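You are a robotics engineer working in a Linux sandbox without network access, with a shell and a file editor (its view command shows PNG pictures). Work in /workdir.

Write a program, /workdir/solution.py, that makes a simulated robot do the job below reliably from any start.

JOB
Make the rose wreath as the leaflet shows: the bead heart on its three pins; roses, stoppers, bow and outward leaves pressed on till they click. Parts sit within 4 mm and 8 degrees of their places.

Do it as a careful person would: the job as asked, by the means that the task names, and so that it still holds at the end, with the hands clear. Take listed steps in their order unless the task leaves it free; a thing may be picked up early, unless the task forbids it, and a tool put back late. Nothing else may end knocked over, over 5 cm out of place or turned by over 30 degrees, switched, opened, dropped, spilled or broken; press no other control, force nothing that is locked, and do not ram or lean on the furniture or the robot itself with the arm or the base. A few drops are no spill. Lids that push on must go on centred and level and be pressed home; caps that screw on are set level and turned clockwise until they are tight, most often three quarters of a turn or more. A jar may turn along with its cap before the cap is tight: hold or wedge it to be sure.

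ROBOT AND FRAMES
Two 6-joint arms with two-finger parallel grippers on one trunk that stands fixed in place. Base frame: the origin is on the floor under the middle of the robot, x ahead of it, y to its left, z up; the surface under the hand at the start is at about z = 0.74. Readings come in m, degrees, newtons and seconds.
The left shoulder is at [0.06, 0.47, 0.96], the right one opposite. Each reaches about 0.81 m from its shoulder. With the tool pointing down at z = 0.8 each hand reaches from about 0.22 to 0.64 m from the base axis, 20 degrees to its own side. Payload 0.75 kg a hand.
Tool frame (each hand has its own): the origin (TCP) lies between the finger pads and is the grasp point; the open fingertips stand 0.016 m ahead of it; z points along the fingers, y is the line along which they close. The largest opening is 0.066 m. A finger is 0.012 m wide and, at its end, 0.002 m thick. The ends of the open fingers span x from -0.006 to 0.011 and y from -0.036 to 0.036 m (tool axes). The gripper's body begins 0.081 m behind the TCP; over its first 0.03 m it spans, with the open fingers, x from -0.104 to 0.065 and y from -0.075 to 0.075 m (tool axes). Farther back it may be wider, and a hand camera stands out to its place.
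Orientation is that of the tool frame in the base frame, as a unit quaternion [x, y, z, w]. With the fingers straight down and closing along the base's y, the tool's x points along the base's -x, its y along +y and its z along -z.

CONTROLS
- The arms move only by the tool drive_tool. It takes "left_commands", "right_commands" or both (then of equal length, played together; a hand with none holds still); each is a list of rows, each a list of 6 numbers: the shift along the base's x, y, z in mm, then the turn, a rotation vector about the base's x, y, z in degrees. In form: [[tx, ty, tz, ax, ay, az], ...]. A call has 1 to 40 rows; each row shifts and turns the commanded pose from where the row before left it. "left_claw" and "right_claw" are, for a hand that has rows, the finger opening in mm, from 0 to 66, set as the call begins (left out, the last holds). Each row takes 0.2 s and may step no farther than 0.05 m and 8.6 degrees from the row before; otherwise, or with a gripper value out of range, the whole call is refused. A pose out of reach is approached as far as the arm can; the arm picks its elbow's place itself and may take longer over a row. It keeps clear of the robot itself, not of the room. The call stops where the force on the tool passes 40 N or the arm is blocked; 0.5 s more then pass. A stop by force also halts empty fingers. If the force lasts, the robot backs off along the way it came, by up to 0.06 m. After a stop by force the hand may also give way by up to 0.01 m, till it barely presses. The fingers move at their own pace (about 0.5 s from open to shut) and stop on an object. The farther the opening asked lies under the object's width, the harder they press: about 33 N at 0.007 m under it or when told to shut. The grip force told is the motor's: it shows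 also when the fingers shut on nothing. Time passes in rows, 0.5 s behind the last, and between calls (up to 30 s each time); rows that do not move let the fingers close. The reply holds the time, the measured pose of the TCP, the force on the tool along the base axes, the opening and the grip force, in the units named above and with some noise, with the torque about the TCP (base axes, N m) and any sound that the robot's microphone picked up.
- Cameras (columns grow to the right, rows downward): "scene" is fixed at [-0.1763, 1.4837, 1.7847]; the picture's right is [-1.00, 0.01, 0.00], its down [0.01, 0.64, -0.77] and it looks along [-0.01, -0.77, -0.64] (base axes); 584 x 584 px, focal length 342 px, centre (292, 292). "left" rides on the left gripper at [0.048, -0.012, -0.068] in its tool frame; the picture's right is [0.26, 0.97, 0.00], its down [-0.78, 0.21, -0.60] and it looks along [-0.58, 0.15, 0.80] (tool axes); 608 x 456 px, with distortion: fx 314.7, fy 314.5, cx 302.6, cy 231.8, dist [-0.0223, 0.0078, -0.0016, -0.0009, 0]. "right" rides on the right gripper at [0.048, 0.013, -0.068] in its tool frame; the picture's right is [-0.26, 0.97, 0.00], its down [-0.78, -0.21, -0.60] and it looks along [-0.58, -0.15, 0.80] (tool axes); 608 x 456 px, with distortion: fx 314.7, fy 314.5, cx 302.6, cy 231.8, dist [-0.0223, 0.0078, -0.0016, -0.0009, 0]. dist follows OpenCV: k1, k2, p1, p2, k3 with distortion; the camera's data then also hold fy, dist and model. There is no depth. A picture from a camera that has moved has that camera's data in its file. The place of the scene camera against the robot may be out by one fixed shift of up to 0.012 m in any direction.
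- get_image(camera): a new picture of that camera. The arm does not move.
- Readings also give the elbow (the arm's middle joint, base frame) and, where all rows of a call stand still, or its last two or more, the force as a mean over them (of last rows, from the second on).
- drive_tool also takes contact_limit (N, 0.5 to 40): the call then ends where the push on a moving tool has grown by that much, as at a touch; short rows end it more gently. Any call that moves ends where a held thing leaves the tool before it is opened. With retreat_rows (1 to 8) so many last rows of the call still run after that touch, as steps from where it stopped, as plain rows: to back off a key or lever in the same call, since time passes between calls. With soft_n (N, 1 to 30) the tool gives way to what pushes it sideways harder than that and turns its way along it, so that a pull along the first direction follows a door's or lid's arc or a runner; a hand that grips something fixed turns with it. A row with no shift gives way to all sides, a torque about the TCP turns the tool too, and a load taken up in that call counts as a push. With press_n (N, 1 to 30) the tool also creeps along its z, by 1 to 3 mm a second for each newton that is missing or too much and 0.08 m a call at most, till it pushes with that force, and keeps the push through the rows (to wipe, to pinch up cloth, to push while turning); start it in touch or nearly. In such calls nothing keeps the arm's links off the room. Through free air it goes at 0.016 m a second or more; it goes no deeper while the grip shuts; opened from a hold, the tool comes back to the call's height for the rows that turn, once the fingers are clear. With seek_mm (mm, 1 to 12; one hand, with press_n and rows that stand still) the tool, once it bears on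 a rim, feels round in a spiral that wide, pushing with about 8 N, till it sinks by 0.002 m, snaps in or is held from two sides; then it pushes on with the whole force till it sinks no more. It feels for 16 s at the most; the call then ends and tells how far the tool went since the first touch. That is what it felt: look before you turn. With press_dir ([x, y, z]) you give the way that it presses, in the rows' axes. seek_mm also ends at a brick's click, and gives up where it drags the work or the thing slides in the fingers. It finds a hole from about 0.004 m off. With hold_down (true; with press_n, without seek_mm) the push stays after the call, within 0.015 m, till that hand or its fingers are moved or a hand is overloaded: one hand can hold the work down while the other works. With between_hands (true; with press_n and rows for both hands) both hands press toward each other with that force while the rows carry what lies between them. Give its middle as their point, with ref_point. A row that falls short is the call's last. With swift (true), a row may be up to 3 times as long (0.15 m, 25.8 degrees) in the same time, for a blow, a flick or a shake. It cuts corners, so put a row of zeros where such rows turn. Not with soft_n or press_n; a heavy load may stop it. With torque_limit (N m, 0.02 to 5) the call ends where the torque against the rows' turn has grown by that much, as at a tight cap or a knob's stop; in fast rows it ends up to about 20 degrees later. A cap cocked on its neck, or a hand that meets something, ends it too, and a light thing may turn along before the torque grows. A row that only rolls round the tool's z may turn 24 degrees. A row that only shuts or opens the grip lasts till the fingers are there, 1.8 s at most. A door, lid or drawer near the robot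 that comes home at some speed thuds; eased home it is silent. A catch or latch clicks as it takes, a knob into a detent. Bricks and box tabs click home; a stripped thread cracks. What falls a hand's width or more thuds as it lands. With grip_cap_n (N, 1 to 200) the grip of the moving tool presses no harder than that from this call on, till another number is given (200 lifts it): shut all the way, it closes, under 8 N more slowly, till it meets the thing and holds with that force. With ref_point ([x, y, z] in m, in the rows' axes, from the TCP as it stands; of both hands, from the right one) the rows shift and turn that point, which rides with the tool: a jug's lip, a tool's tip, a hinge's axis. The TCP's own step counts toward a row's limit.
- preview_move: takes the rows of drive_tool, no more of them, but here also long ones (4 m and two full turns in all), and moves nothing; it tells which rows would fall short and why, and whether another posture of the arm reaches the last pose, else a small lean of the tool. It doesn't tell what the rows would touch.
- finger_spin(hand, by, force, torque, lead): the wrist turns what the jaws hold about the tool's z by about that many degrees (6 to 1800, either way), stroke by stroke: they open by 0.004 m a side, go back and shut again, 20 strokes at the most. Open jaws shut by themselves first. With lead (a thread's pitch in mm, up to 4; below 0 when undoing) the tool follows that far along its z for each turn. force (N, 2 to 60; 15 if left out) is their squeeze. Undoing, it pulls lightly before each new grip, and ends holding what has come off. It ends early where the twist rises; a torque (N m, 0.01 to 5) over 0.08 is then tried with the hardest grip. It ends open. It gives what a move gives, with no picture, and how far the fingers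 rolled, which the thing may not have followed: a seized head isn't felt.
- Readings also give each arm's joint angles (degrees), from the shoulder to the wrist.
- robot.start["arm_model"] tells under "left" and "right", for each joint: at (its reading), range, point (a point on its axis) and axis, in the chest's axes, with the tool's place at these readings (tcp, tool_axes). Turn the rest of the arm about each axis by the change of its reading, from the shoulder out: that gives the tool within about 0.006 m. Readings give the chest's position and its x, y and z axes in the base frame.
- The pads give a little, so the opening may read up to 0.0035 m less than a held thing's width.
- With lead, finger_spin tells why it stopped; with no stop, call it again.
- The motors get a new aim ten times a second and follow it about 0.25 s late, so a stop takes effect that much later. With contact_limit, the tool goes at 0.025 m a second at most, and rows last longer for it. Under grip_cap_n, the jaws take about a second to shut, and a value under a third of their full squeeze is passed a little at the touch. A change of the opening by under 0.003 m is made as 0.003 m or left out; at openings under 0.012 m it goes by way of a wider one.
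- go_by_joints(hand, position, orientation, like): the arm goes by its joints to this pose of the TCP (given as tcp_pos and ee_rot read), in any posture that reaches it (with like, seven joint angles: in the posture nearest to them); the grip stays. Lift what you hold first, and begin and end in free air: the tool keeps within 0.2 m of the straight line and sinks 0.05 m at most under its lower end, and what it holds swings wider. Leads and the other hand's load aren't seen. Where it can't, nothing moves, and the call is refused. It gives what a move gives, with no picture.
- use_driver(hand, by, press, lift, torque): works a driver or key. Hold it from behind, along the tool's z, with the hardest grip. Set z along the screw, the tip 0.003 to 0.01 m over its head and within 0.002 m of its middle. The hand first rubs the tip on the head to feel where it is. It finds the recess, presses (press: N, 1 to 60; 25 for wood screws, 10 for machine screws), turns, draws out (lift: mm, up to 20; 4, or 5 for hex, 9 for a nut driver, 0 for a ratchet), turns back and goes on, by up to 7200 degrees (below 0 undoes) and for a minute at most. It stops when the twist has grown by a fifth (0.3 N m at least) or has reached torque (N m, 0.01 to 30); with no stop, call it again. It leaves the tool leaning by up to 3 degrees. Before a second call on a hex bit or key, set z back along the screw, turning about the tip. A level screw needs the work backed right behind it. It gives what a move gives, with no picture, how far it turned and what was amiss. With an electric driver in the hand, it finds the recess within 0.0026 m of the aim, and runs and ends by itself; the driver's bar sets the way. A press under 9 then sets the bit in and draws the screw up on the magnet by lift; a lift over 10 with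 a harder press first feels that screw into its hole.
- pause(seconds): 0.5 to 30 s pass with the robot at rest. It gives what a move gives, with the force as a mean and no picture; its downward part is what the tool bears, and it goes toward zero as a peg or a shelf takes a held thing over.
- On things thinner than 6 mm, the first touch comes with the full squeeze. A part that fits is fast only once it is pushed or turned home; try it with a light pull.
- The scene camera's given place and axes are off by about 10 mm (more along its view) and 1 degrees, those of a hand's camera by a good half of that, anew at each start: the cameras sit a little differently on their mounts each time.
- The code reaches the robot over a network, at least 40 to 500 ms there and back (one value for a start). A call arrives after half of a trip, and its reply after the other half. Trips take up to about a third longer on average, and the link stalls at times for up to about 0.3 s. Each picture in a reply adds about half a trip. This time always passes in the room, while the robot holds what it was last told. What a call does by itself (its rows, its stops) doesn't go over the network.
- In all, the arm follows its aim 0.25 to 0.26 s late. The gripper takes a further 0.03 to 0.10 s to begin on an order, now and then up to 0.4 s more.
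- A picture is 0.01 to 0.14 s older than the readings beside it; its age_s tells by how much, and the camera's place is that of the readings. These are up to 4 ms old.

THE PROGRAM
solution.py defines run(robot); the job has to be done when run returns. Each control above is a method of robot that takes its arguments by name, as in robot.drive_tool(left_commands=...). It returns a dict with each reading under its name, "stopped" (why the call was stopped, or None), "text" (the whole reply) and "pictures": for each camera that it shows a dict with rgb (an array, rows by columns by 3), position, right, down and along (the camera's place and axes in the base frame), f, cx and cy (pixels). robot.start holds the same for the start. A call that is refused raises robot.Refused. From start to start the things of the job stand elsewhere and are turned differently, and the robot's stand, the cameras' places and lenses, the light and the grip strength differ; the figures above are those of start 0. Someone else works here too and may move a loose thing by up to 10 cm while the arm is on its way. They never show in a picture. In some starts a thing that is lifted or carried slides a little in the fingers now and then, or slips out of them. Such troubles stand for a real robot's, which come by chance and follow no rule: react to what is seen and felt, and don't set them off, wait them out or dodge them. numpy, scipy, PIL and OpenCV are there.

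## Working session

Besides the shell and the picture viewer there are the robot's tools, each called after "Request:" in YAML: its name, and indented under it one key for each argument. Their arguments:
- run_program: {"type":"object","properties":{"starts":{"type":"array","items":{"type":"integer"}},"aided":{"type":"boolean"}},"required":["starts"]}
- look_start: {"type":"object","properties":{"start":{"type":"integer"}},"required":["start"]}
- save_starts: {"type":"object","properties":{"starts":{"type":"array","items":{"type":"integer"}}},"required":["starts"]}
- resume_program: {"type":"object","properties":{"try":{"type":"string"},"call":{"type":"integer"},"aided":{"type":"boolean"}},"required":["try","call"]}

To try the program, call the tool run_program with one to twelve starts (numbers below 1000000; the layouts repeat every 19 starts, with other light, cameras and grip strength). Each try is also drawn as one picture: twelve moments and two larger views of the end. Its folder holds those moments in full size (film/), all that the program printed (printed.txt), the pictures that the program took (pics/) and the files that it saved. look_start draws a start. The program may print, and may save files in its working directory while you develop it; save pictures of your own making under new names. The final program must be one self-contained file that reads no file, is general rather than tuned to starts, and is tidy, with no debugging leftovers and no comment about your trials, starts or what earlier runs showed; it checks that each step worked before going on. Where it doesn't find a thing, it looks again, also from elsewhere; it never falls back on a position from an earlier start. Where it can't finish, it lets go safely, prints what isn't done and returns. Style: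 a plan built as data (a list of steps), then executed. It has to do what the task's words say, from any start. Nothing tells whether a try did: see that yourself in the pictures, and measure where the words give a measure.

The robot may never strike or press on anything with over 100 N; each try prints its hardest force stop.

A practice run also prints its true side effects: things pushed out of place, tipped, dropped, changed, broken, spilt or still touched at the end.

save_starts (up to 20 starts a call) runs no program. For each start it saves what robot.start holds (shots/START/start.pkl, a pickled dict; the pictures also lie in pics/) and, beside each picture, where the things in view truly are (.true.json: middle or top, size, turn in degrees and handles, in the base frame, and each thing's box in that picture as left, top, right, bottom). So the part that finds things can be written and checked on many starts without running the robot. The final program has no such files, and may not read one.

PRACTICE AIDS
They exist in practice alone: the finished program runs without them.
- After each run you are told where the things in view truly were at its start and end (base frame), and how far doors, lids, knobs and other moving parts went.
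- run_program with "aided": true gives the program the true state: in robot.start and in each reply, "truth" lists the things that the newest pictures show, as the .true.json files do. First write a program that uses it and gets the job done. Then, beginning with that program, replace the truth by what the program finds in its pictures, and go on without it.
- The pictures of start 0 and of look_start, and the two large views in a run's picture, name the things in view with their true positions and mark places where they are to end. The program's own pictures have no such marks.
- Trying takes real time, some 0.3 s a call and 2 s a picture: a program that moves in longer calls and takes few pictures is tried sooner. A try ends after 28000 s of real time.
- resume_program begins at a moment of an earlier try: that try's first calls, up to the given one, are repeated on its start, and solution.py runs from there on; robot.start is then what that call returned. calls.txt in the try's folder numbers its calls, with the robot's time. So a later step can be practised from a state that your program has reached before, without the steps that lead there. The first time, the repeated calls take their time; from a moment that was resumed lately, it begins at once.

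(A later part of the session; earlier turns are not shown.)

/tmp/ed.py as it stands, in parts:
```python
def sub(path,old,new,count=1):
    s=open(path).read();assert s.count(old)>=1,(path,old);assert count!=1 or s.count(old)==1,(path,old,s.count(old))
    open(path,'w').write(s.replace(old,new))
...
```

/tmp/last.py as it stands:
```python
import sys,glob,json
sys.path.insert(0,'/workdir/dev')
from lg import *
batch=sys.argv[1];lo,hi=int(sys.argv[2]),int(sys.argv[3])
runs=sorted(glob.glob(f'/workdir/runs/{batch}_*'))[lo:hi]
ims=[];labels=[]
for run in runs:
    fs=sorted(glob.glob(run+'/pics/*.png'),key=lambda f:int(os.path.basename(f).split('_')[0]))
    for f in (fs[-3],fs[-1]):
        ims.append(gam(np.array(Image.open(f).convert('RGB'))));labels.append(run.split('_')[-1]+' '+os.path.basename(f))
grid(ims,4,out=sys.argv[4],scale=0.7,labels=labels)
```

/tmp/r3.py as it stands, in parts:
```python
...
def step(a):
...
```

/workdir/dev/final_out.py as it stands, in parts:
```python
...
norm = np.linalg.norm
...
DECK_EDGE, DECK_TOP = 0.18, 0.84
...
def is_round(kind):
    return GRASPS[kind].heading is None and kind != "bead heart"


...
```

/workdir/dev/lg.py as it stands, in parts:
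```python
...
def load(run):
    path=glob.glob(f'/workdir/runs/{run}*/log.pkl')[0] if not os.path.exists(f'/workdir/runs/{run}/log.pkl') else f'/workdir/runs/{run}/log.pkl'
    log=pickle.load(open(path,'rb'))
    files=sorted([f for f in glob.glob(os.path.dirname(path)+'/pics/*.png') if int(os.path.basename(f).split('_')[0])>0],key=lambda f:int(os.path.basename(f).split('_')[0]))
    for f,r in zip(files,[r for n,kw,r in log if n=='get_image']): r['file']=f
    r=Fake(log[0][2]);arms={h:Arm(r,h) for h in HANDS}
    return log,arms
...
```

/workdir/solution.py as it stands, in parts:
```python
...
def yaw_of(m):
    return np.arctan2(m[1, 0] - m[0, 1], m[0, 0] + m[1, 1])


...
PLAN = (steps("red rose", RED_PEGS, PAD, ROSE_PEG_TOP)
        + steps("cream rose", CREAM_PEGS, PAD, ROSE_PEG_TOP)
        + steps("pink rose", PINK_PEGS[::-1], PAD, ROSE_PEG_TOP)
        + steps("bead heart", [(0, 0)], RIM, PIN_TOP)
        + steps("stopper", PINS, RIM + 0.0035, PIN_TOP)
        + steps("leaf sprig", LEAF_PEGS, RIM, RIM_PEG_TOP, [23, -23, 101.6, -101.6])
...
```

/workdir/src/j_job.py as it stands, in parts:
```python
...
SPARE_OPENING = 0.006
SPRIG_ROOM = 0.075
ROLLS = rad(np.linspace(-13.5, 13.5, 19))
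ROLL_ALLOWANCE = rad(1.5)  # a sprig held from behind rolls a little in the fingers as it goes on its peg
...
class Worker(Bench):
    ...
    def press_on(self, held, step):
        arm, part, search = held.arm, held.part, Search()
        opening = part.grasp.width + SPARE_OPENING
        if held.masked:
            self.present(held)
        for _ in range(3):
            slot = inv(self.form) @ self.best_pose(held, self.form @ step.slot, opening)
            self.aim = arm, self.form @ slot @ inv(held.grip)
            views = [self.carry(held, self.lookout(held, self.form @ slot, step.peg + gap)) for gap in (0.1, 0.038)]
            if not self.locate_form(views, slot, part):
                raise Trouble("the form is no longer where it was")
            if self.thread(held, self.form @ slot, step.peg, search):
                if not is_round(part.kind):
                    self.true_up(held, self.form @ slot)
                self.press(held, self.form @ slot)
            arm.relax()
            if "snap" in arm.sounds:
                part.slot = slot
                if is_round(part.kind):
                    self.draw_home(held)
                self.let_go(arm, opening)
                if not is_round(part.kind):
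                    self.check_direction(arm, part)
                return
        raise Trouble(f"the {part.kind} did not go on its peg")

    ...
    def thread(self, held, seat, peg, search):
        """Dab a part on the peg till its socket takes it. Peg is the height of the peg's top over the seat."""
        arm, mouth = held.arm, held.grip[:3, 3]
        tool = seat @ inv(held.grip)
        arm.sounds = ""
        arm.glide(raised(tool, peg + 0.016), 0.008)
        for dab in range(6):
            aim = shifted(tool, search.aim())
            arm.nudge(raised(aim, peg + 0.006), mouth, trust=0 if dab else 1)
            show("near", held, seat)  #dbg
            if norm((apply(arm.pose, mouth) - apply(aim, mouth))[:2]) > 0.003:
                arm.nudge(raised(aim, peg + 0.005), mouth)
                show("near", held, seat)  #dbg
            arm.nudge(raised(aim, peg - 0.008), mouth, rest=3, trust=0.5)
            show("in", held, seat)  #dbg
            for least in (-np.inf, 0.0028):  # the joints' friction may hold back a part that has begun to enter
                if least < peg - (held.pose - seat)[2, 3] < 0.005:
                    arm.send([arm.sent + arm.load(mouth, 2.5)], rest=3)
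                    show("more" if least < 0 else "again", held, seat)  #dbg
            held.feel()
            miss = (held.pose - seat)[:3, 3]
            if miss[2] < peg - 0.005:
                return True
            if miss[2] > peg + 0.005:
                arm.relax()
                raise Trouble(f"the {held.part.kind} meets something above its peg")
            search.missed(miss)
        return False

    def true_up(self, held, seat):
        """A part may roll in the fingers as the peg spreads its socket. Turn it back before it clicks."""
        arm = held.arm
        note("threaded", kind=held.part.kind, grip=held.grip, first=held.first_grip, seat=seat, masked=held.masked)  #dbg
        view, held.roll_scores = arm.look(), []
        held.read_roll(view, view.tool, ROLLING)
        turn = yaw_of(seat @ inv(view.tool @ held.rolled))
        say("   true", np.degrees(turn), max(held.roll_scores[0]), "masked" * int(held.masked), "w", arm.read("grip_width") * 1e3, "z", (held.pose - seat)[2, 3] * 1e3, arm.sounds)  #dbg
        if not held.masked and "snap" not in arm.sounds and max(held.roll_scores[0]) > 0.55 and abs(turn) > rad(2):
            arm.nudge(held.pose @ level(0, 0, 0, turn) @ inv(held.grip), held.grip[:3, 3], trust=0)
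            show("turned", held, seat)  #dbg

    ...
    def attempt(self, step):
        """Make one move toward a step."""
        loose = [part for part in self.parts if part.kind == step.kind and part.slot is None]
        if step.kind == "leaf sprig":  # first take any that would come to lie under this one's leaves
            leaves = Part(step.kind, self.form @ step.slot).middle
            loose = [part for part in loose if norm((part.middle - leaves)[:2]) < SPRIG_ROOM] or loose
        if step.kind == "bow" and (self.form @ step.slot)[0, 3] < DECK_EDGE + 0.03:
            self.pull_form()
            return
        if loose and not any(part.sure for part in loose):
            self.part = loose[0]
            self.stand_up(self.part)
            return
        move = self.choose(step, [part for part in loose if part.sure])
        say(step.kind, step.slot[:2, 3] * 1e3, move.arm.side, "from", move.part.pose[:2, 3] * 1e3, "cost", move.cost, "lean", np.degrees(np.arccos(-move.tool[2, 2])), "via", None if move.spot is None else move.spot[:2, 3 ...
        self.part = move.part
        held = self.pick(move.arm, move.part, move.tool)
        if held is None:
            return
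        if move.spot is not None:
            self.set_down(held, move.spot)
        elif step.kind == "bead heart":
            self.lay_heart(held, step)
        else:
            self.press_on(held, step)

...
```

View /workdir/view/a.png

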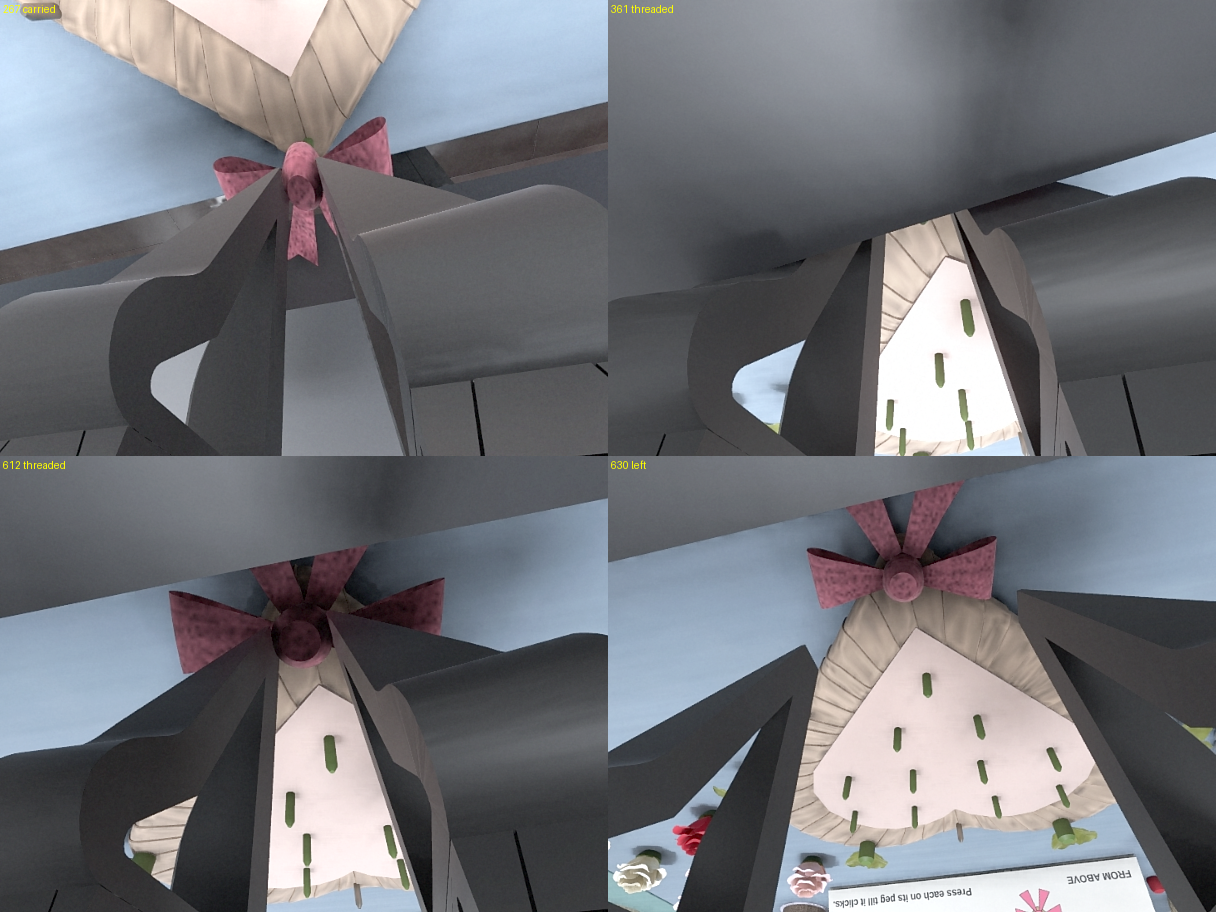

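```bash
cd /workdir; python3 - <<'E'
import sys;sys.path.insert(0,'/tmp')
from ed import *
p='src/j_job.py'
sub(p,'''                if not is_round(part.kind):
                    self.true_up(held, self.form @ slot)
''','''                if not is_round(part.kind) and not held.masked:
                    self.true_up(held, self.form @ slot)
''')
sub(p,'''if not held.masked and "snap" not in arm.sounds and max''','''if "snap" not in arm.sounds and max''')
sub(p,'''            if miss[2] < peg - 0.005:
                return True
''','''            if miss[2] < peg - 0.005:
                return norm(miss[:2]) < 0.01
''')
sub(p,'''(self.form @ step.slot)[0, 3] < DECK_EDGE + 0.03:''','''(self.form @ step.slot)[0, 3] < DECK_EDGE + BOW_ROOM:''')
sub(p,'''SPRIG_ROOM = 0.075
''','''SPRIG_ROOM, BOW_ROOM = 0.075, 0.047
''')
E
python3 dev/build.py dev/rec.py dev/e8.py; python3 dev/final.py; cp dev/final_out.py solution.py; diff /tmp/final_041.py solution.py; python3 -m pyflakes solution.py 2>&1 | head; awk 'length>120' solution.py | wc -l; grep -nE "say\(|note\(|#dbg|open\(|show\(" solution.py; python3 -c "import solution; print(len(solution.PLAN))"; rm -rf __pycache__; md5sum solution.py; cp -r src /tmp/src_046; cp solution.py /tmp/final_046.py
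```

```text
1275c1275
< SPRIG_ROOM = 0.075
---
> SPRIG_ROOM, BOW_ROOM = 0.075, 0.047
1706a1707,1708
>                 if not is_round(part.kind) and not held.masked:
>                     self.true_up(held, self.form @ slot)
1779c1781
<                 return True
---
>                 return norm(miss[:2]) < 0.01
1785a1788,1796
>     def true_up(self, held, seat):
>         """A part may roll in the fingers as the peg spreads its socket. Turn it back before it clicks."""
>         arm = held.arm
>         view, held.roll_scores = arm.look(), []
>         held.read_roll(view, view.tool, ROLLING)
>         turn = yaw_of(seat @ inv(view.tool @ held.rolled))
>         if "snap" not in arm.sounds and max(held.roll_scores[0]) > 0.55 and abs(turn) > rad(2):
>             arm.nudge(held.pose @ level(0, 0, 0, turn) @ inv(held.grip), held.grip[:3, 3], trust=0)
> 
1867c1878
<         if step.kind == "bow" and (self.form @ step.slot)[0, 3] < DECK_EDGE + 0.03:
---
>         if step.kind == "bow" and (self.form @ step.slot)[0, 3] < DECK_EDGE + BOW_ROOM:
python3.13: No module named pyflakes
0
20
09bea744fecf65ebf3de6d9b15c70ab4  solution.py
```

Request:
run_program:
  starts: [130,132,133,134,135,136,137,138,139,140,141,146]

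```text
start 130: the program ran to its end; ended at 1572 s after 881 calls; force stops 0; side effects: none; picture: runs/046_start130/film.png
truly, at the start (base frame, m): pegged heart form middle [0.342, 0.02, 0.762], turned -90.0 degrees; leaf sprig middle [0.303, 0.352, 0.75], turned -108.0 degrees; leaf sprig middle [0.229, 0.18, 0.75], turned -100.0 degrees; leaf sprig middle [0.499, 0.449, 0.75], turned -95.0 degrees; leaf sprig middle [0.5, 0.3, 0.75], turned -81.0 degrees; eyelet bead heart middle [0.307, 0.376, 0.747], turned -88.0 degrees; cream silk rose middle [0.308, -0.293, 0.76], turned -77.0 degrees; cream silk rose middle [0.309, -0.215, 0.76], turned -31.0 degrees; cream silk rose middle [0.439, -0.384, 0.76], turned 86.0 degrees; pink silk rose middle [0.425, -0.198, 0.76], turned -15.0 degrees; red silk rose middle [0.225, -0.371, 0.76], turned -10.0 degrees; red silk rose middle [0.341, -0.43, 0.76], turned -154.0 degrees; pink silk rose middle [0.588, -0.248, 0.76], turned -48.0 degrees; pink silk rose middle [0.556, -0.363, 0.76], turned 135.0 degrees; pink silk rose middle [0.397, -0.272, 0.76], turned -52.0 degrees; pink silk rose middle [0.501, -0.248, 0.76], turned -18.0 degrees
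truly, at the end (base frame, m): pegged heart form middle [0.374, 0.02, 0.762], turned -91.0 degrees; leaf sprig middle [0.403, 0.188, 0.774], turned 10.0 degrees; leaf sprig middle [0.398, -0.151, 0.774], turned 169.0 degrees; leaf sprig middle [0.524, 0.124, 0.774], turned -65.0 degrees; eyelet bead heart middle [0.375, 0.02, 0.771], turned -92.0 degrees; cream silk rose middle [0.303, 0.021, 0.784], turned 79.0 degrees; cream silk rose middle [0.447, 0.054, 0.784], turned 109.0 degrees; cream silk rose middle [0.445, -0.018, 0.784], turned 113.0 degrees; pink silk rose middle [0.445, 0.109, 0.784], turned 109.0 degrees; pink silk rose middle [0.44, -0.073, 0.784], turned -76.0 degrees; red silk rose middle [0.394, -0.008, 0.784], turned -147.0 degrees; red silk rose middle [0.395, 0.046, 0.784], turned 38.0 degrees; pink silk rose middle [0.393, 0.099, 0.784], turned -1.0 degrees; pink silk rose middle [0.345, -0.008, 0.784], turned 148.0 degrees; pink silk rose middle [0.389, -0.061, 0.784], turned -177.0 degrees; pink silk rose middle [0.346, 0.048, 0.784], turned -147.0 degrees
red rose: the fingers did not get down to the red rose
pink rose: the pink rose is no longer where it was
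pink rose: the pink rose is no longer where it was
The wreath is finished.

start 132: the program ran to its end; ended at 1163 s after 750 calls; force stops 0; side effects: none; picture: runs/046_start132/film.png
truly, at the start (base frame, m): pegged heart form middle [0.392, 0.07, 0.762], turned -90.0 degrees; leaf sprig middle [0.255, 0.32, 0.75], turned -91.0 degrees; leaf sprig middle [0.278, 0.175, 0.75], turned -73.0 degrees; leaf sprig middle [0.555, 0.466, 0.75], turned -106.0 degrees; leaf sprig middle [0.551, 0.355, 0.75], turned 20.0 degrees; eyelet bead heart middle [0.37, 0.408, 0.747], turned -90.0 degrees; cream silk rose middle [0.458, -0.405, 0.76], turned -144.0 degrees; cream silk rose middle [0.316, -0.192, 0.76], turned -39.0 degrees; cream silk rose middle [0.589, -0.356, 0.76], turned -152.0 degrees; pink silk rose middle [0.591, -0.093, 0.76], turned 155.0 degrees; pink silk rose middle [0.492, -0.158, 0.76], turned -16.0 degrees; red silk rose middle [0.271, -0.299, 0.76], turned -88.0 degrees; red silk rose middle [0.64, -0.231, 0.76], turned -122.0 degrees; pink silk rose middle [0.485, -0.312, 0.76], turned 153.0 degrees; pink silk rose middle [0.401, -0.157, 0.76], turned -57.0 degrees; pink silk rose middle [0.395, -0.316, 0.76], turned 86.0 degrees
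truly, at the end (base frame, m): pegged heart form middle [0.392, 0.07, 0.762], turned -90.0 degrees; leaf sprig middle [0.417, 0.239, 0.774], turned 9.0 degrees; leaf sprig middle [0.54, 0.177, 0.774], turned -68.0 degrees; leaf sprig middle [0.542, -0.034, 0.774], turned -115.0 degrees; eyelet bead heart middle [0.393, 0.071, 0.771], turned -90.0 degrees; cream silk rose middle [0.464, 0.106, 0.784], turned -31.0 degrees; cream silk rose middle [0.321, 0.07, 0.784], turned -26.0 degrees; cream silk rose middle [0.464, 0.034, 0.784], turned -150.0 degrees; pink silk rose middle [0.46, 0.161, 0.784], turned -101.0 degrees; pink silk rose middle [0.363, 0.042, 0.784], turned -65.0 degrees; red silk rose middle [0.412, 0.043, 0.784], turned 150.0 degrees; red silk rose middle [0.412, 0.097, 0.784], turned -91.0 degrees; pink silk rose middle [0.409, -0.01, 0.784], turned -165.0 degrees; pink silk rose middle [0.363, 0.098, 0.784], turned -60.0 degrees; pink silk rose middle [0.409, 0.15, 0.784], turned -141.0 degrees; pink silk rose middle [0.46, -0.021, 0.784], turned 176.0 degrees
The wreath is finished.

start 133: the program ran to its end; ended at 1316 s after 802 calls; force stops 0; side effects: none; picture: runs/046_start133/film.png
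truly, at the start (base frame, m): pegged heart form middle [0.392, 0.17, 0.762], turned -90.0 degrees; leaf sprig middle [0.28, 0.443, 0.75], turned -76.0 degrees; leaf sprig middle [0.264, 0.244, 0.75], turned -80.0 degrees; leaf sprig middle [0.57, 0.576, 0.75], turned -151.0 degrees; leaf sprig middle [0.594, 0.311, 0.75], turned 27.0 degrees; eyelet bead heart middle [0.373, 0.52, 0.747], turned -88.0 degrees; cream silk rose middle [0.378, -0.063, 0.76], turned -17.0 degrees; cream silk rose middle [0.261, -0.055, 0.76], turned -43.0 degrees; cream silk rose middle [0.555, -0.237, 0.76], turned -19.0 degrees; pink silk rose middle [0.261, -0.135, 0.76], turned 51.0 degrees; pink silk rose middle [0.445, -0.245, 0.76], turned 2.0 degrees; red silk rose middle [0.238, -0.227, 0.76], turned 146.0 degrees; red silk rose middle [0.378, -0.136, 0.76], turned 170.0 degrees; pink silk rose middle [0.606, -0.157, 0.76], turned -16.0 degrees; pink silk rose middle [0.576, -0.078, 0.76], turned -92.0 degrees; pink silk rose middle [0.347, -0.216, 0.76], turned -53.0 degrees
truly, at the end (base frame, m): pegged heart form middle [0.393, 0.168, 0.762], turned -89.0 degrees; leaf sprig middle [0.424, -0.001, 0.774], turned 169.0 degrees; leaf sprig middle [0.415, 0.337, 0.774], turned 13.0 degrees; leaf sprig middle [0.545, 0.067, 0.774], turned -110.0 degrees; leaf sprig middle [0.54, 0.278, 0.774], turned -66.0 degrees; eyelet bead heart middle [0.396, 0.168, 0.771], turned -89.0 degrees; cream silk rose middle [0.466, 0.133, 0.784], turned 6.0 degrees; cream silk rose middle [0.465, 0.205, 0.784], turned -149.0 degrees; cream silk rose middle [0.323, 0.167, 0.784], turned 27.0 degrees; pink silk rose middle [0.365, 0.14, 0.784], turned -44.0 degrees; pink silk rose middle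 [0.409, 0.248, 0.784], turned -45.0 degrees; red silk rose middle [0.414, 0.141, 0.784], turned 17.0 degrees; red silk rose middle [0.413, 0.195, 0.784], turned 44.0 degrees; pink silk rose middle [0.412, 0.088, 0.784], turned 11.0 degrees; pink silk rose middle [0.46, 0.26, 0.784], turned -119.0 degrees; pink silk rose middle [0.463, 0.078, 0.784], turned 141.0 degrees
leaf sprig: the fingers did not get down to the leaf sprig
The wreath is finished.

start 134: the program ran to its end; ended at 1461 s after 883 calls; force stops 0; side effects: none; picture: runs/046_start134/film.png
truly, at the start (base frame, m): pegged heart form middle [0.392, -0.03, 0.762], turned -90.0 degrees; leaf sprig middle [0.255, 0.224, 0.75], turned -85.0 degrees; leaf sprig middle [0.278, 0.097, 0.75], turned -130.0 degrees; leaf sprig middle [0.572, 0.328, 0.75], turned -7.0 degrees; leaf sprig middle [0.706, 0.455, 0.75], turned -48.0 degrees; eyelet bead heart middle [0.372, 0.332, 0.747], turned -90.0 degrees; cream silk rose middle [0.334, -0.337, 0.76], turned -75.0 degrees; cream silk rose middle [0.545, -0.384, 0.76], turned 67.0 degrees; pink silk rose middle [0.502, -0.303, 0.76], turned -175.0 degrees; pink silk rose middle [0.426, -0.27, 0.76], turned 47.0 degrees; red silk rose middle [0.542, -0.474, 0.76], turned 153.0 degrees; red silk rose middle [0.601, -0.196, 0.76], turned 38.0 degrees; pink silk rose middle [0.334, -0.254, 0.76], turned -117.0 degrees; pink silk rose middle [0.47, -0.426, 0.76], turned 1.0 degrees; red stopper middle [0.621, 0.093, 0.75], turned 100.0 degrees; red stopper middle [0.62, 0.044, 0.75], turned -142.0 degrees
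truly, at the end (base frame, m): pegged heart form middle [0.391, -0.024, 0.762], turned -89.0 degrees; leaf sprig middle [0.539, 0.084, 0.774], turned -68.0 degrees; leaf sprig middle [0.421, -0.194, 0.774], turned 168.0 degrees; eyelet bead heart middle [0.393, -0.024, 0.771], turned -89.0 degrees; cream silk rose middle [0.321, -0.025, 0.784], turned -165.0 degrees; pink silk rose middle [0.362, 0.003, 0.784], turned 51.0 degrees; pink silk rose middle [0.363, -0.053, 0.784], turned 15.0 degrees; pink silk rose middle [0.461, -0.115, 0.784], turned 141.0 degrees; pink silk rose middle [0.409, -0.104, 0.784], turned 44.0 degrees; pink bow middle [0.239, -0.026, 0.774], turned -90.0 degrees; red letter block middle [0.336, -0.64, 0.761], turned -76.0 degrees; pink letter block middle [0.466, -0.63, 0.761], turned -108.0 degrees; grey letter block middle [0.326, -0.74, 0.761], turned -83.0 degrees; white letter block middle [0.456, -0.735, 0.761], turned -100.0 degrees
pink rose: the pink rose is no longer where it was
pink rose: the pink rose is no longer where it was
The wreath is finished.

start 135: the program ran to its end; ended at 1383 s after 832 calls; force stops 0; side effects: none; picture: runs/046_start135/film.png
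truly, at the start (base frame, m): pegged heart form middle [0.356, 0.07, 0.762], turned -90.0 degrees; leaf sprig middle [0.256, 0.297, 0.75], turned -84.0 degrees; leaf sprig middle [0.255, 0.177, 0.75], turned -132.0 degrees; leaf sprig middle [0.524, 0.342, 0.75], turned 121.0 degrees; leaf sprig middle [0.56, 0.517, 0.75], turned -77.0 degrees; eyelet bead heart middle [0.34, 0.427, 0.747], turned -87.0 degrees; cream silk rose middle [0.503, -0.315, 0.76], turned 10.0 degrees; cream silk rose middle [0.358, -0.179, 0.76], turned -157.0 degrees; cream silk rose middle [0.425, -0.326, 0.76], turned -3.0 degrees; pink silk rose middle [0.246, -0.208, 0.76], turned -179.0 degrees; red silk rose middle [0.235, -0.363, 0.76], turned -21.0 degrees; red silk rose middle [0.436, -0.185, 0.76], turned -108.0 degrees; pink silk rose middle [0.523, -0.236, 0.76], turned 54.0 degrees; pink silk rose middle [0.61, -0.314, 0.76], turned -6.0 degrees; pink silk rose middle [0.317, -0.348, 0.76], turned -44.0 degrees; pink silk rose middle [0.424, -0.4, 0.76], turned -37.0 degrees
truly, at the end (base frame, m): pegged heart form middle [0.364, 0.067, 0.762], turned -87.0 degrees; leaf sprig middle [0.401, -0.101, 0.774], turned 172.0 degrees; leaf sprig middle [0.519, -0.029, 0.774], turned -111.0 degrees; eyelet bead heart middle [0.366, 0.068, 0.771], turned -87.0 degrees; cream silk rose middle [0.438, 0.035, 0.784], turned 18.0 degrees; cream silk rose middle [0.294, 0.063, 0.784], turned -136.0 degrees; cream silk rose middle [0.435, 0.107, 0.784], turned -137.0 degrees; pink silk rose middle [0.377, 0.148, 0.784], turned 62.0 degrees; pink silk rose middle [0.428, 0.161, 0.784], turned -68.0 degrees; red silk rose middle [0.386, 0.041, 0.784], turned -142.0 degrees; red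 silk rose middle [0.383, 0.095, 0.784], turned 128.0 degrees; pink silk rose middle [0.337, 0.037, 0.784], turned 24.0 degrees; pink silk rose middle [0.334, 0.093, 0.784], turned 22.0 degrees; pink silk rose middle [0.437, -0.02, 0.784], turned -81.0 degrees; pink silk rose middle [0.386, -0.012, 0.784], turned 7.0 degrees; pink bow middle [0.212, 0.059, 0.774], turned -88.0 degrees
The wreath is finished.

start 136: the program ran to its end; ended at 1226 s after 775 calls; force stops 0; side effects: none; picture: runs/046_start136/film.png
truly, at the start (base frame, m): pegged heart form middle [0.392, 0.07, 0.762], turned -90.0 degrees; leaf sprig middle [0.352, 0.399, 0.75], turned -108.0 degrees; leaf sprig middle [0.305, 0.189, 0.75], turned -101.0 degrees; leaf sprig middle [0.636, 0.54, 0.75], turned 14.0 degrees; leaf sprig middle [0.573, 0.425, 0.75], turned -90.0 degrees; eyelet bead heart middle [0.37, 0.408, 0.747], turned -90.0 degrees; cream silk rose middle [0.429, -0.146, 0.76], turned -80.0 degrees; cream silk rose middle [0.25, -0.233, 0.76], turned 95.0 degrees; cream silk rose middle [0.529, -0.189, 0.76], turned 88.0 degrees; pink silk rose middle [0.597, -0.284, 0.76], turned 150.0 degrees; pink silk rose middle [0.633, -0.183, 0.76], turned -17.0 degrees; red silk rose middle [0.288, -0.315, 0.76], turned 160.0 degrees; red silk rose middle [0.372, -0.38, 0.76], turned -81.0 degrees; pink silk rose middle [0.339, -0.167, 0.76], turned -118.0 degrees; pink silk rose middle [0.258, -0.145, 0.76], turned -2.0 degrees; pink silk rose middle [0.44, -0.228, 0.76], turned 159.0 degrees
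truly, at the end (base frame, m): pegged heart form middle [0.392, 0.07, 0.762], turned -90.0 degrees; leaf sprig middle [0.418, 0.239, 0.774], turned 12.0 degrees; leaf sprig middle [0.542, 0.176, 0.774], turned -68.0 degrees; eyelet bead heart middle [0.394, 0.071, 0.771], turned -90.0 degrees; cream silk rose middle [0.322, 0.07, 0.784], turned -26.0 degrees; cream silk rose middle [0.465, 0.106, 0.784], turned -135.0 degrees; pink silk rose middle [0.46, -0.021, 0.784], turned -109.0 degrees; pink silk rose middle [0.461, 0.161, 0.784], turned 9.0 degrees; red silk rose middle [0.413, 0.043, 0.784], turned 49.0 degrees; red silk rose middle [0.413, 0.097, 0.784], turned -170.0 degrees; pink silk rose middle [0.364, 0.042, 0.784], turned 179.0 degrees; pink silk rose middle [0.364, 0.098, 0.784], turned 115.0 degrees; pink silk rose middle [0.41, -0.01, 0.784], turned 175.0 degrees; pink silk rose middle [0.41, 0.15, 0.784], turned 78.0 degrees; pink bow middle [0.24, 0.071, 0.774], turned -90.0 degrees; red letter block middle [0.336, -0.54, 0.761], turned -76.0 degrees
The wreath is finished.

start 137: the program ran to its end; ended at 1532 s after 925 calls; force stops 0; side effects: none; picture: runs/046_start137/film.png
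truly, at the start (base frame, m): pegged heart form middle [0.392, 0.07, 0.762], turned -90.0 degrees; leaf sprig middle [0.255, 0.32, 0.75], turned -80.0 degrees; leaf sprig middle [0.327, 0.215, 0.75], turned -84.0 degrees; leaf sprig middle [0.577, 0.467, 0.75], turned 90.0 degrees; leaf sprig middle [0.536, 0.309, 0.75], turned 84.0 degrees; eyelet bead heart middle [0.355, 0.415, 0.747], turned -89.0 degrees; cream silk rose middle [0.515, -0.327, 0.76], turned 85.0 degrees; cream silk rose middle [0.323, -0.151, 0.76], turned 156.0 degrees; cream silk rose middle [0.467, -0.176, 0.76], turned 166.0 degrees; pink silk rose middle [0.299, -0.282, 0.76], turned 71.0 degrees; pink silk rose middle [0.394, -0.22, 0.76], turned 94.0 degrees; red silk rose middle [0.336, -0.359, 0.76], turned 154.0 degrees; red silk rose middle [0.602, -0.284, 0.76], turned 101.0 degrees; pink silk rose middle [0.552, -0.167, 0.76], turned -25.0 degrees; pink silk rose middle [0.521, -0.252, 0.76], turned 114.0 degrees; pink silk rose middle [0.443, -0.293, 0.76], turned 171.0 degrees
truly, at the end (base frame, m): pegged heart form middle [0.393, 0.069, 0.762], turned -89.0 degrees; leaf sprig middle [0.414, 0.238, 0.774], turned 13.0 degrees; leaf sprig middle [0.539, 0.178, 0.774], turned -67.0 degrees; leaf sprig middle [0.545, -0.033, 0.774], turned -113.0 degrees; eyelet bead heart middle [0.394, 0.069, 0.771], turned -89.0 degrees; cream silk rose middle [0.322, 0.067, 0.784], turned 123.0 degrees; pink silk rose middle [0.459, 0.161, 0.784], turned -159.0 degrees; pink silk rose middle [0.364, 0.096, 0.784], turned 132.0 degrees; pink bow middle [0.24, 0.066, 0.774], turned -91.0 degrees; red letter block middle [0.336, -0.54, 0.761], turned -76.0 degrees; pink letter block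 middle [0.466, -0.53, 0.761], turned -108.0 degrees; grey letter block middle [0.326, -0.64, 0.761], turned -83.0 degrees; white letter block middle [0.456, -0.635, 0.761], turned -100.0 degrees; heart topper middle [0.541, -0.62, 0.768], turned -70.0 degrees; masking tape middle [0.686, 0.42, 0.752], turned -90.0 degrees
pink rose: the pink rose has moved in the fingers
bead heart: the bead heart tips in the fingers
leaf sprig: the leaf sprig can't be put there as it is held
The wreath is finished.

start 138: the program ran to its end; ended at 1166 s after 739 calls; force stops 0; side effects: none; picture: runs/046_start138/film.png
truly, at the start (base frame, m): pegged heart form middle [0.392, 0.07, 0.762], turned -90.0 degrees; leaf sprig middle [0.243, 0.331, 0.75], turned -92.0 degrees; leaf sprig middle [0.253, 0.176, 0.75], turned -113.0 degrees; leaf sprig middle [0.561, 0.541, 0.75], turned -53.0 degrees; leaf sprig middle [0.562, 0.356, 0.75], turned 14.0 degrees; eyelet bead heart middle [0.354, 0.424, 0.747], turned -87.0 degrees; cream silk rose middle [0.349, -0.191, 0.76], turned -107.0 degrees; cream silk rose middle [0.256, -0.156, 0.76], turned -40.0 degrees; cream silk rose middle [0.355, -0.398, 0.76], turned -125.0 degrees; pink silk rose middle [0.465, -0.151, 0.76], turned 86.0 degrees; red silk rose middle [0.439, -0.271, 0.76], turned -30.0 degrees; pink silk rose middle [0.596, -0.338, 0.76], turned -10.0 degrees; pink silk rose middle [0.548, -0.228, 0.76], turned -4.0 degrees; pink silk rose middle [0.351, -0.285, 0.76], turned -38.0 degrees; pink silk rose middle [0.462, -0.37, 0.76], turned -171.0 degrees; red stopper middle [0.553, 0.431, 0.75], turned 150.0 degrees
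truly, at the end (base frame, m): pegged heart form middle [0.39, 0.073, 0.762], turned -91.0 degrees; leaf sprig middle [0.418, 0.242, 0.774], turned 10.0 degrees; leaf sprig middle [0.414, -0.097, 0.774], turned 167.0 degrees; leaf sprig middle [0.541, 0.177, 0.774], turned -69.0 degrees; eyelet bead heart middle [0.392, 0.074, 0.771], turned -92.0 degrees; cream silk rose middle [0.462, 0.036, 0.784], turned 89.0 degrees; cream silk rose middle [0.463, 0.108, 0.784], turned -67.0 degrees; cream silk rose middle [0.319, 0.075, 0.784], turned 139.0 degrees; pink silk rose middle [0.456, -0.019, 0.784], turned -32.0 degrees; pink silk rose middle [0.409, 0.153, 0.784], turned 44.0 degrees; red silk rose middle [0.41, 0.046, 0.784], turned -21.0 degrees; red silk rose middle [0.411, 0.1, 0.784], turned -152.0 degrees; pink silk rose middle [0.406, -0.007, 0.784], turned 33.0 degrees; pink silk rose middle [0.362, 0.102, 0.784], turned 8.0 degrees; pink silk rose middle [0.46, 0.163, 0.784], turned -1.0 degrees; pink silk rose middle [0.361, 0.046, 0.784], turned 171.0 degrees
The wreath is finished.

start 139: the program ran to its end; ended at 1549 s after 821 calls; force stops 0; side effects: none; picture: runs/046_start139/film.png
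truly, at the start (base frame, m): pegged heart form middle [0.392, 0.07, 0.762], turned -90.0 degrees; leaf sprig middle [0.251, 0.328, 0.75], turned -87.0 degrees; leaf sprig middle [0.294, 0.219, 0.75], turned -63.0 degrees; leaf sprig middle [0.548, 0.531, 0.75], turned -16.0 degrees; leaf sprig middle [0.598, 0.251, 0.75], turned 164.0 degrees; eyelet bead heart middle [0.37, 0.408, 0.747], turned -90.0 degrees; cream silk rose middle [0.345, -0.26, 0.76], turned 1.0 degrees; cream silk rose middle [0.482, -0.231, 0.76], turned 5.0 degrees; cream silk rose middle [0.565, -0.254, 0.76], turned -30.0 degrees; pink silk rose middle [0.268, -0.235, 0.76], turned 45.0 degrees; pink silk rose middle [0.399, -0.35, 0.76], turned 106.0 degrees; red silk rose middle [0.307, -0.324, 0.76], turned 176.0 degrees; red silk rose middle [0.594, -0.166, 0.76], turned 5.0 degrees; pink silk rose middle [0.308, -0.152, 0.76], turned -91.0 degrees; pink silk rose middle [0.646, -0.324, 0.76], turned 62.0 degrees; pink silk rose middle [0.397, -0.172, 0.76], turned -59.0 degrees
truly, at the end (base frame, m): pegged heart form middle [0.386, 0.072, 0.762], turned -88.0 degrees; leaf sprig middle [0.406, 0.241, 0.774], turned 14.0 degrees; leaf sprig middle [0.532, 0.182, 0.774], turned -67.0 degrees; leaf sprig middle [0.539, -0.028, 0.774], turned -110.0 degrees; leaf sprig middle [0.42, -0.097, 0.774], turned 171.0 degrees; eyelet bead heart middle [0.388, 0.073, 0.771], turned -88.0 degrees; cream silk rose middle [0.316, 0.07, 0.784], turned 171.0 degrees; cream silk rose middle [0.458, 0.11, 0.784], turned -52.0 degrees; pink silk rose middle [0.453, 0.165, 0.784], turned 42.0 degrees; red silk rose middle [0.408, 0.045, 0.784], turned -23.0 degrees; red silk rose middle [0.406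, 0.099, 0.784], turned 32.0 degrees; pink silk rose middle [0.402, 0.152, 0.784], turned 83.0 degrees; pink silk rose middle [0.357, 0.099, 0.784], turned 97.0 degrees; pink silk rose middle [0.359, 0.043, 0.784], turned -84.0 degrees; pink bow middle [0.234, 0.068, 0.774], turned -91.0 degrees; red letter block middle [0.336, -0.54, 0.761], turned -76.0 degrees
cream rose: the fingers did not close on the cream rose
The wreath is finished.

start 140: the program ran to its end; ended at 1410 s after 858 calls; force stops 0; side effects: none; picture: runs/046_start140/film.png
truly, at the start (base frame, m): pegged heart form middle [0.392, 0.07, 0.762], turned -90.0 degrees; leaf sprig middle [0.27, 0.332, 0.75], turned -83.0 degrees; leaf sprig middle [0.267, 0.223, 0.75], turned -122.0 degrees; leaf sprig middle [0.608, 0.237, 0.75], turned 142.0 degrees; leaf sprig middle [0.558, 0.525, 0.75], turned 44.0 degrees; eyelet bead heart middle [0.361, 0.414, 0.747], turned -91.0 degrees; cream silk rose middle [0.346, -0.242, 0.76], turned -98.0 degrees; cream silk rose middle [0.566, -0.162, 0.76], turned -22.0 degrees; cream silk rose middle [0.379, -0.344, 0.76], turned 152.0 degrees; pink silk rose middle [0.62, -0.245, 0.76], turned -106.0 degrees; red silk rose middle [0.515, -0.329, 0.76], turned 97.0 degrees; red silk rose middle [0.458, -0.228, 0.76], turned 172.0 degrees; pink silk rose middle [0.297, -0.161, 0.76], turned -34.0 degrees; pink silk rose middle [0.538, -0.262, 0.76], turned -168.0 degrees; pink silk rose middle [0.23, -0.37, 0.76], turned 90.0 degrees; pink silk rose middle [0.455, -0.162, 0.76], turned -86.0 degrees
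truly, at the end (base frame, m): pegged heart form middle [0.388, 0.07, 0.762], turned -90.0 degrees; leaf sprig middle [0.417, -0.099, 0.774], turned 168.0 degrees; leaf sprig middle [0.539, -0.033, 0.774], turned -112.0 degrees; leaf sprig middle [0.413, 0.239, 0.774], turned 12.0 degrees; leaf sprig middle [0.537, 0.177, 0.774], turned -68.0 degrees; eyelet bead heart middle [0.39, 0.07, 0.771], turned -90.0 degrees; cream silk rose middle [0.461, 0.106, 0.784], turned 180.0 degrees; cream silk rose middle [0.461, 0.034, 0.784], turned -34.0 degrees; cream silk rose middle [0.318, 0.07, 0.784], turned 49.0 degrees; pink silk rose middle [0.406, 0.15, 0.784], turned -111.0 degrees; pink silk rose middle [0.457, 0.161, 0.784], turned -122.0 degrees; red silk rose middle [0.409, 0.043, 0.784], turned 135.0 degrees; red silk rose middle [0.409, 0.097, 0.784], turned -11.0 degrees; pink silk rose middle [0.406, -0.01, 0.784], turned -30.0 degrees; pink silk rose middle [0.36, 0.042, 0.784], turned 156.0 degrees; pink silk rose middle [0.36, 0.098, 0.784], turned -81.0 degrees
leaf sprig: the leaf sprig can't be put there as it is held
The wreath is finished.

start 141: the program ran to its end; ended at 1351 s after 769 calls; force stops 0; side effects: none; picture: runs/046_start141/film.png
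truly, at the start (base frame, m): pegged heart form middle [0.392, 0.07, 0.762], turned -90.0 degrees; leaf sprig middle [0.248, 0.315, 0.75], turned -99.0 degrees; leaf sprig middle [0.284, 0.184, 0.75], turned -96.0 degrees; leaf sprig middle [0.53, 0.524, 0.75], turned 87.0 degrees; leaf sprig middle [0.541, 0.395, 0.75], turned 154.0 degrees; eyelet bead heart middle [0.358, 0.421, 0.747], turned -91.0 degrees; cream silk rose middle [0.359, -0.233, 0.76], turned 15.0 degrees; cream silk rose middle [0.489, -0.276, 0.76], turned -3.0 degrees; cream silk rose middle [0.349, -0.165, 0.76], turned -85.0 degrees; pink silk rose middle [0.596, -0.058, 0.76], turned -75.0 degrees; pink silk rose middle [0.285, -0.348, 0.76], turned -128.0 degrees; red silk rose middle [0.487, -0.182, 0.76], turned 65.0 degrees; red silk rose middle [0.596, -0.365, 0.76], turned -97.0 degrees; pink silk rose middle [0.555, -0.282, 0.76], turned -80.0 degrees; pink silk rose middle [0.603, -0.145, 0.76], turned -164.0 degrees; pink silk rose middle [0.357, -0.335, 0.76], turned 172.0 degrees
truly, at the end (base frame, m): pegged heart form middle [0.395, 0.068, 0.762], turned -91.0 degrees; leaf sprig middle [0.42, -0.102, 0.774], turned 166.0 degrees; eyelet bead heart middle [0.397, 0.069, 0.771], turned -91.0 degrees; cream silk rose middle [0.467, 0.031, 0.784], turned 140.0 degrees; cream silk rose middle [0.468, 0.103, 0.784], turned -32.0 degrees; cream silk rose middle [0.325, 0.069, 0.784], turned -67.0 degrees; pink silk rose middle [0.465, 0.158, 0.784], turned 140.0 degrees; pink silk rose middle [0.414, 0.147, 0.784], turned 39.0 degrees; red silk rose middle [0.415, 0.04, 0.784], turned 79.0 degrees; red silk rose middle [0.416, 0.094, 0.784], turned -51.0 degrees; pink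 silk rose middle [0.366, 0.04, 0.784], turned -81.0 degrees; pink silk rose middle [0.462, -0.024, 0.784], turned -69.0 degrees; pink silk rose middle [0.411, -0.013, 0.784], turned -21.0 degrees; pink silk rose middle [0.367, 0.096, 0.784], turned 34.0 degrees; red stopper middle [0.341, 0.154, 0.777], turned -84.0 degrees; pink bow middle [0.243, 0.07, 0.774], turned -91.0 degrees
The wreath is finished.

start 146: the program ran to its end; ended at 1344 s after 760 calls; force stops 0; side effects: none; picture: runs/046_start146/film.png
truly, at the start (base frame, m): pegged heart form middle [0.392, 0.07, 0.762], turned -90.0 degrees; leaf sprig middle [0.244, 0.347, 0.75], turned -91.0 degrees; leaf sprig middle [0.311, 0.195, 0.75], turned -67.0 degrees; leaf sprig middle [0.566, 0.501, 0.75], turned -46.0 degrees; leaf sprig middle [0.564, 0.368, 0.75], turned -58.0 degrees; eyelet bead heart middle [0.371, 0.433, 0.747], turned -89.0 degrees; cream silk rose middle [0.342, -0.293, 0.76], turned -55.0 degrees; cream silk rose middle [0.256, -0.155, 0.76], turned -52.0 degrees; cream silk rose middle [0.586, -0.281, 0.76], turned -38.0 degrees; pink silk rose middle [0.247, -0.33, 0.76], turned 77.0 degrees; pink silk rose middle [0.466, -0.313, 0.76], turned -14.0 degrees; red silk rose middle [0.243, -0.241, 0.76], turned -170.0 degrees; red silk rose middle [0.574, -0.192, 0.76], turned -142.0 degrees; pink silk rose middle [0.44, -0.154, 0.76], turned 86.0 degrees; pink silk rose middle [0.49, -0.228, 0.76], turned 5.0 degrees; pink silk rose middle [0.541, -0.375, 0.76], turned -142.0 degrees
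truly, at the end (base frame, m): pegged heart form middle [0.391, 0.072, 0.762], turned -89.0 degrees; leaf sprig middle [0.424, -0.097, 0.774], turned 170.0 degrees; leaf sprig middle [0.544, -0.028, 0.774], turned -110.0 degrees; leaf sprig middle [0.537, 0.183, 0.774], turned -64.0 degrees; eyelet bead heart middle [0.394, 0.072, 0.771], turned -89.0 degrees; cream silk rose middle [0.321, 0.07, 0.784], turned -173.0 degrees; cream silk rose middle [0.463, 0.11, 0.784], turned 31.0 degrees; cream silk rose middle [0.465, 0.038, 0.784], turned -28.0 degrees; pink silk rose middle [0.458, 0.165, 0.784], turned -28.0 degrees; pink silk rose middle [0.411, -0.008, 0.784], turned 20.0 degrees; red silk rose middle [0.413, 0.045, 0.784], turned 57.0 degrees; red silk rose middle [0.411, 0.099, 0.784], turned -114.0 degrees; pink silk rose middle [0.362, 0.099, 0.784], turned 91.0 degrees; pink silk rose middle [0.364, 0.043, 0.784], turned -19.0 degrees; pink silk rose middle [0.462, -0.017, 0.784], turned 151.0 degrees; pink silk rose middle [0.407, 0.152, 0.784], turned -38.0 degrees
cream rose: the cream rose is no longer where it was
The wreath is finished.
```

Request:
save_starts:
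  starts: [130,132,133,134,135,136,137,138,139,140,141,146]

```text
shots/130: start.pkl, pics/000_scene.true.json, pics/000_right.true.json, pics/000_left.true.json
shots/132: start.pkl, pics/000_scene.true.json, pics/000_right.true.json, pics/000_left.true.json
shots/133: start.pkl, pics/000_scene.true.json, pics/000_right.true.json, pics/000_left.true.json
shots/134: start.pkl, pics/000_scene.true.json, pics/000_right.true.json, pics/000_left.true.json
shots/135: start.pkl, pics/000_scene.true.json, pics/000_right.true.json, pics/000_left.true.json
shots/136: start.pkl, pics/000_scene.true.json, pics/000_right.true.json, pics/000_left.true.json
shots/137: start.pkl, pics/000_scene.true.json, pics/000_right.true.json, pics/000_left.true.json
shots/138: start.pkl, pics/000_scene.true.json, pics/000_right.true.json, pics/000_left.true.json
shots/139: start.pkl, pics/000_scene.true.json, pics/000_right.true.json, pics/000_left.true.json
shots/140: start.pkl, pics/000_scene.true.json, pics/000_right.true.json, pics/000_left.true.json
shots/141: start.pkl, pics/000_scene.true.json, pics/000_right.true.json, pics/000_left.true.json
shots/146: start.pkl, pics/000_scene.true.json, pics/000_right.true.json, pics/000_left.true.json
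```

```bash
cd /workdir; python3 /tmp/ver.py 046 >/dev/null; python3 - <<'E'
import pickle,sys
sys.path.insert(0,'/workdir/dev')
from lg import *
F={130:-1,132:0,133:1,134:1,135:3,136:0,137:1,138:-1,139:2,140:0,141:-1,146:1}
R=pickle.load(open('/tmp/ver_046.pkl','rb'))
for run,out in R.items():
    s=int(run.split('start')[1]);print(s,' | '.join('%d: %+.1f q%.2f'%(n,(y-np.degrees(yaw_of(st.slot))-F[s]+180)%360-180,q) for (n,y,q),st in zip(out,PLAN[15:])))
E
python3 /tmp/stp.py 046; cp view/a.png view/s.png; python3 /tmp/last.py 046 0 12 view/b.png; md5sum solution.py runs/046_start130/solution.py
```

```text
130 768: +1.2 q0.08 | 822: -5.9 q0.06 | 858: +1.3 q0.08 | 910: +2.0 q0.90 | 926: -1.8 q0.14
132 651: -0.8 q0.94 | 692: -1.2 q0.89 | 724: -2.0 q0.93 | 774: +1.0 q0.92 | 808: -0.6 q0.85
133 688: -0.4 q0.94 | 725: +1.2 q0.85 | 755: +0.0 q0.94 | 833: -0.9 q0.87 | 862: -0.9 q0.88
134 778: -1.4 q0.85 | 828: -1.6 q0.82 | 859: +0.1 q0.94 | 911: -0.7 q0.81 | 945: -1.2 q0.85
135 731: -0.7 q0.94 | 771: -1.3 q0.89 | 802: +0.2 q0.93 | 853: +0.6 q0.83 | 893: -0.1 q0.86
136 671: -0.0 q0.93 | 710: -3.5 q0.88 | 742: +0.3 q0.89 | 792: -0.1 q0.89 | 833: +1.1 q0.85
137 733: -1.2 q0.94 | 857: -0.8 q0.90 | 886: +0.8 q0.94 | 948: +1.9 q0.89 | 988: -1.3 q0.85
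138 632: -0.6 q0.94 | 674: +2.0 q0.86 | 704: -0.3 q0.94 | 756: +0.0 q0.86 | 797: -0.7 q0.83
139 716: -3.5 q0.89 | 771: -0.5 q0.87 | 799: -0.5 q0.92 | 849: -0.1 q0.93 | 881: +5.2 q0.21
140 655: +0.0 q0.94 | 782: +0.8 q0.80 | 815: -0.3 q0.94 | 879: -0.6 q0.84 | 920: +1.2 q0.86
141 659: -1.6 q0.94 | 698: -2.8 q0.89 | 731: -0.4 q0.95 | 791: -2.7 q0.85 | 830: -0.6 q0.86
146 657: +0.7 q0.93 | 696: +0.7 q0.88 | 728: +0.7 q0.94 | 777: -0.3 q0.92 | 819: -0.4 q0.85
09bea744fecf65ebf3de6d9b15c70ab4  solution.py
09bea744fecf65ebf3de6d9b15c70ab4  runs/046_start130/solution.pymultiprocessing.pool.RemoteTraceback: 
"""
Traceback (most recent call last):
  File "/tmp/stp.py", line 24, in one
    sc,v,x,y,d=best;r=int(0.04*315/d)
    ^^^^^^^^^^
TypeError: cannot unpack non-iterable NoneType object
"""

The above exception was the direct cause of the following exception:

Traceback (most recent call last):
  File "/tmp/stp.py", line 30, in <module>
    R=sum(Pool(4).map(one,runs),[])
          ~~~~~~~~~~~^^^^^^^^^^
TypeError: cannot unpack non-iterable NoneType object
```

View /workdir/view/s.png

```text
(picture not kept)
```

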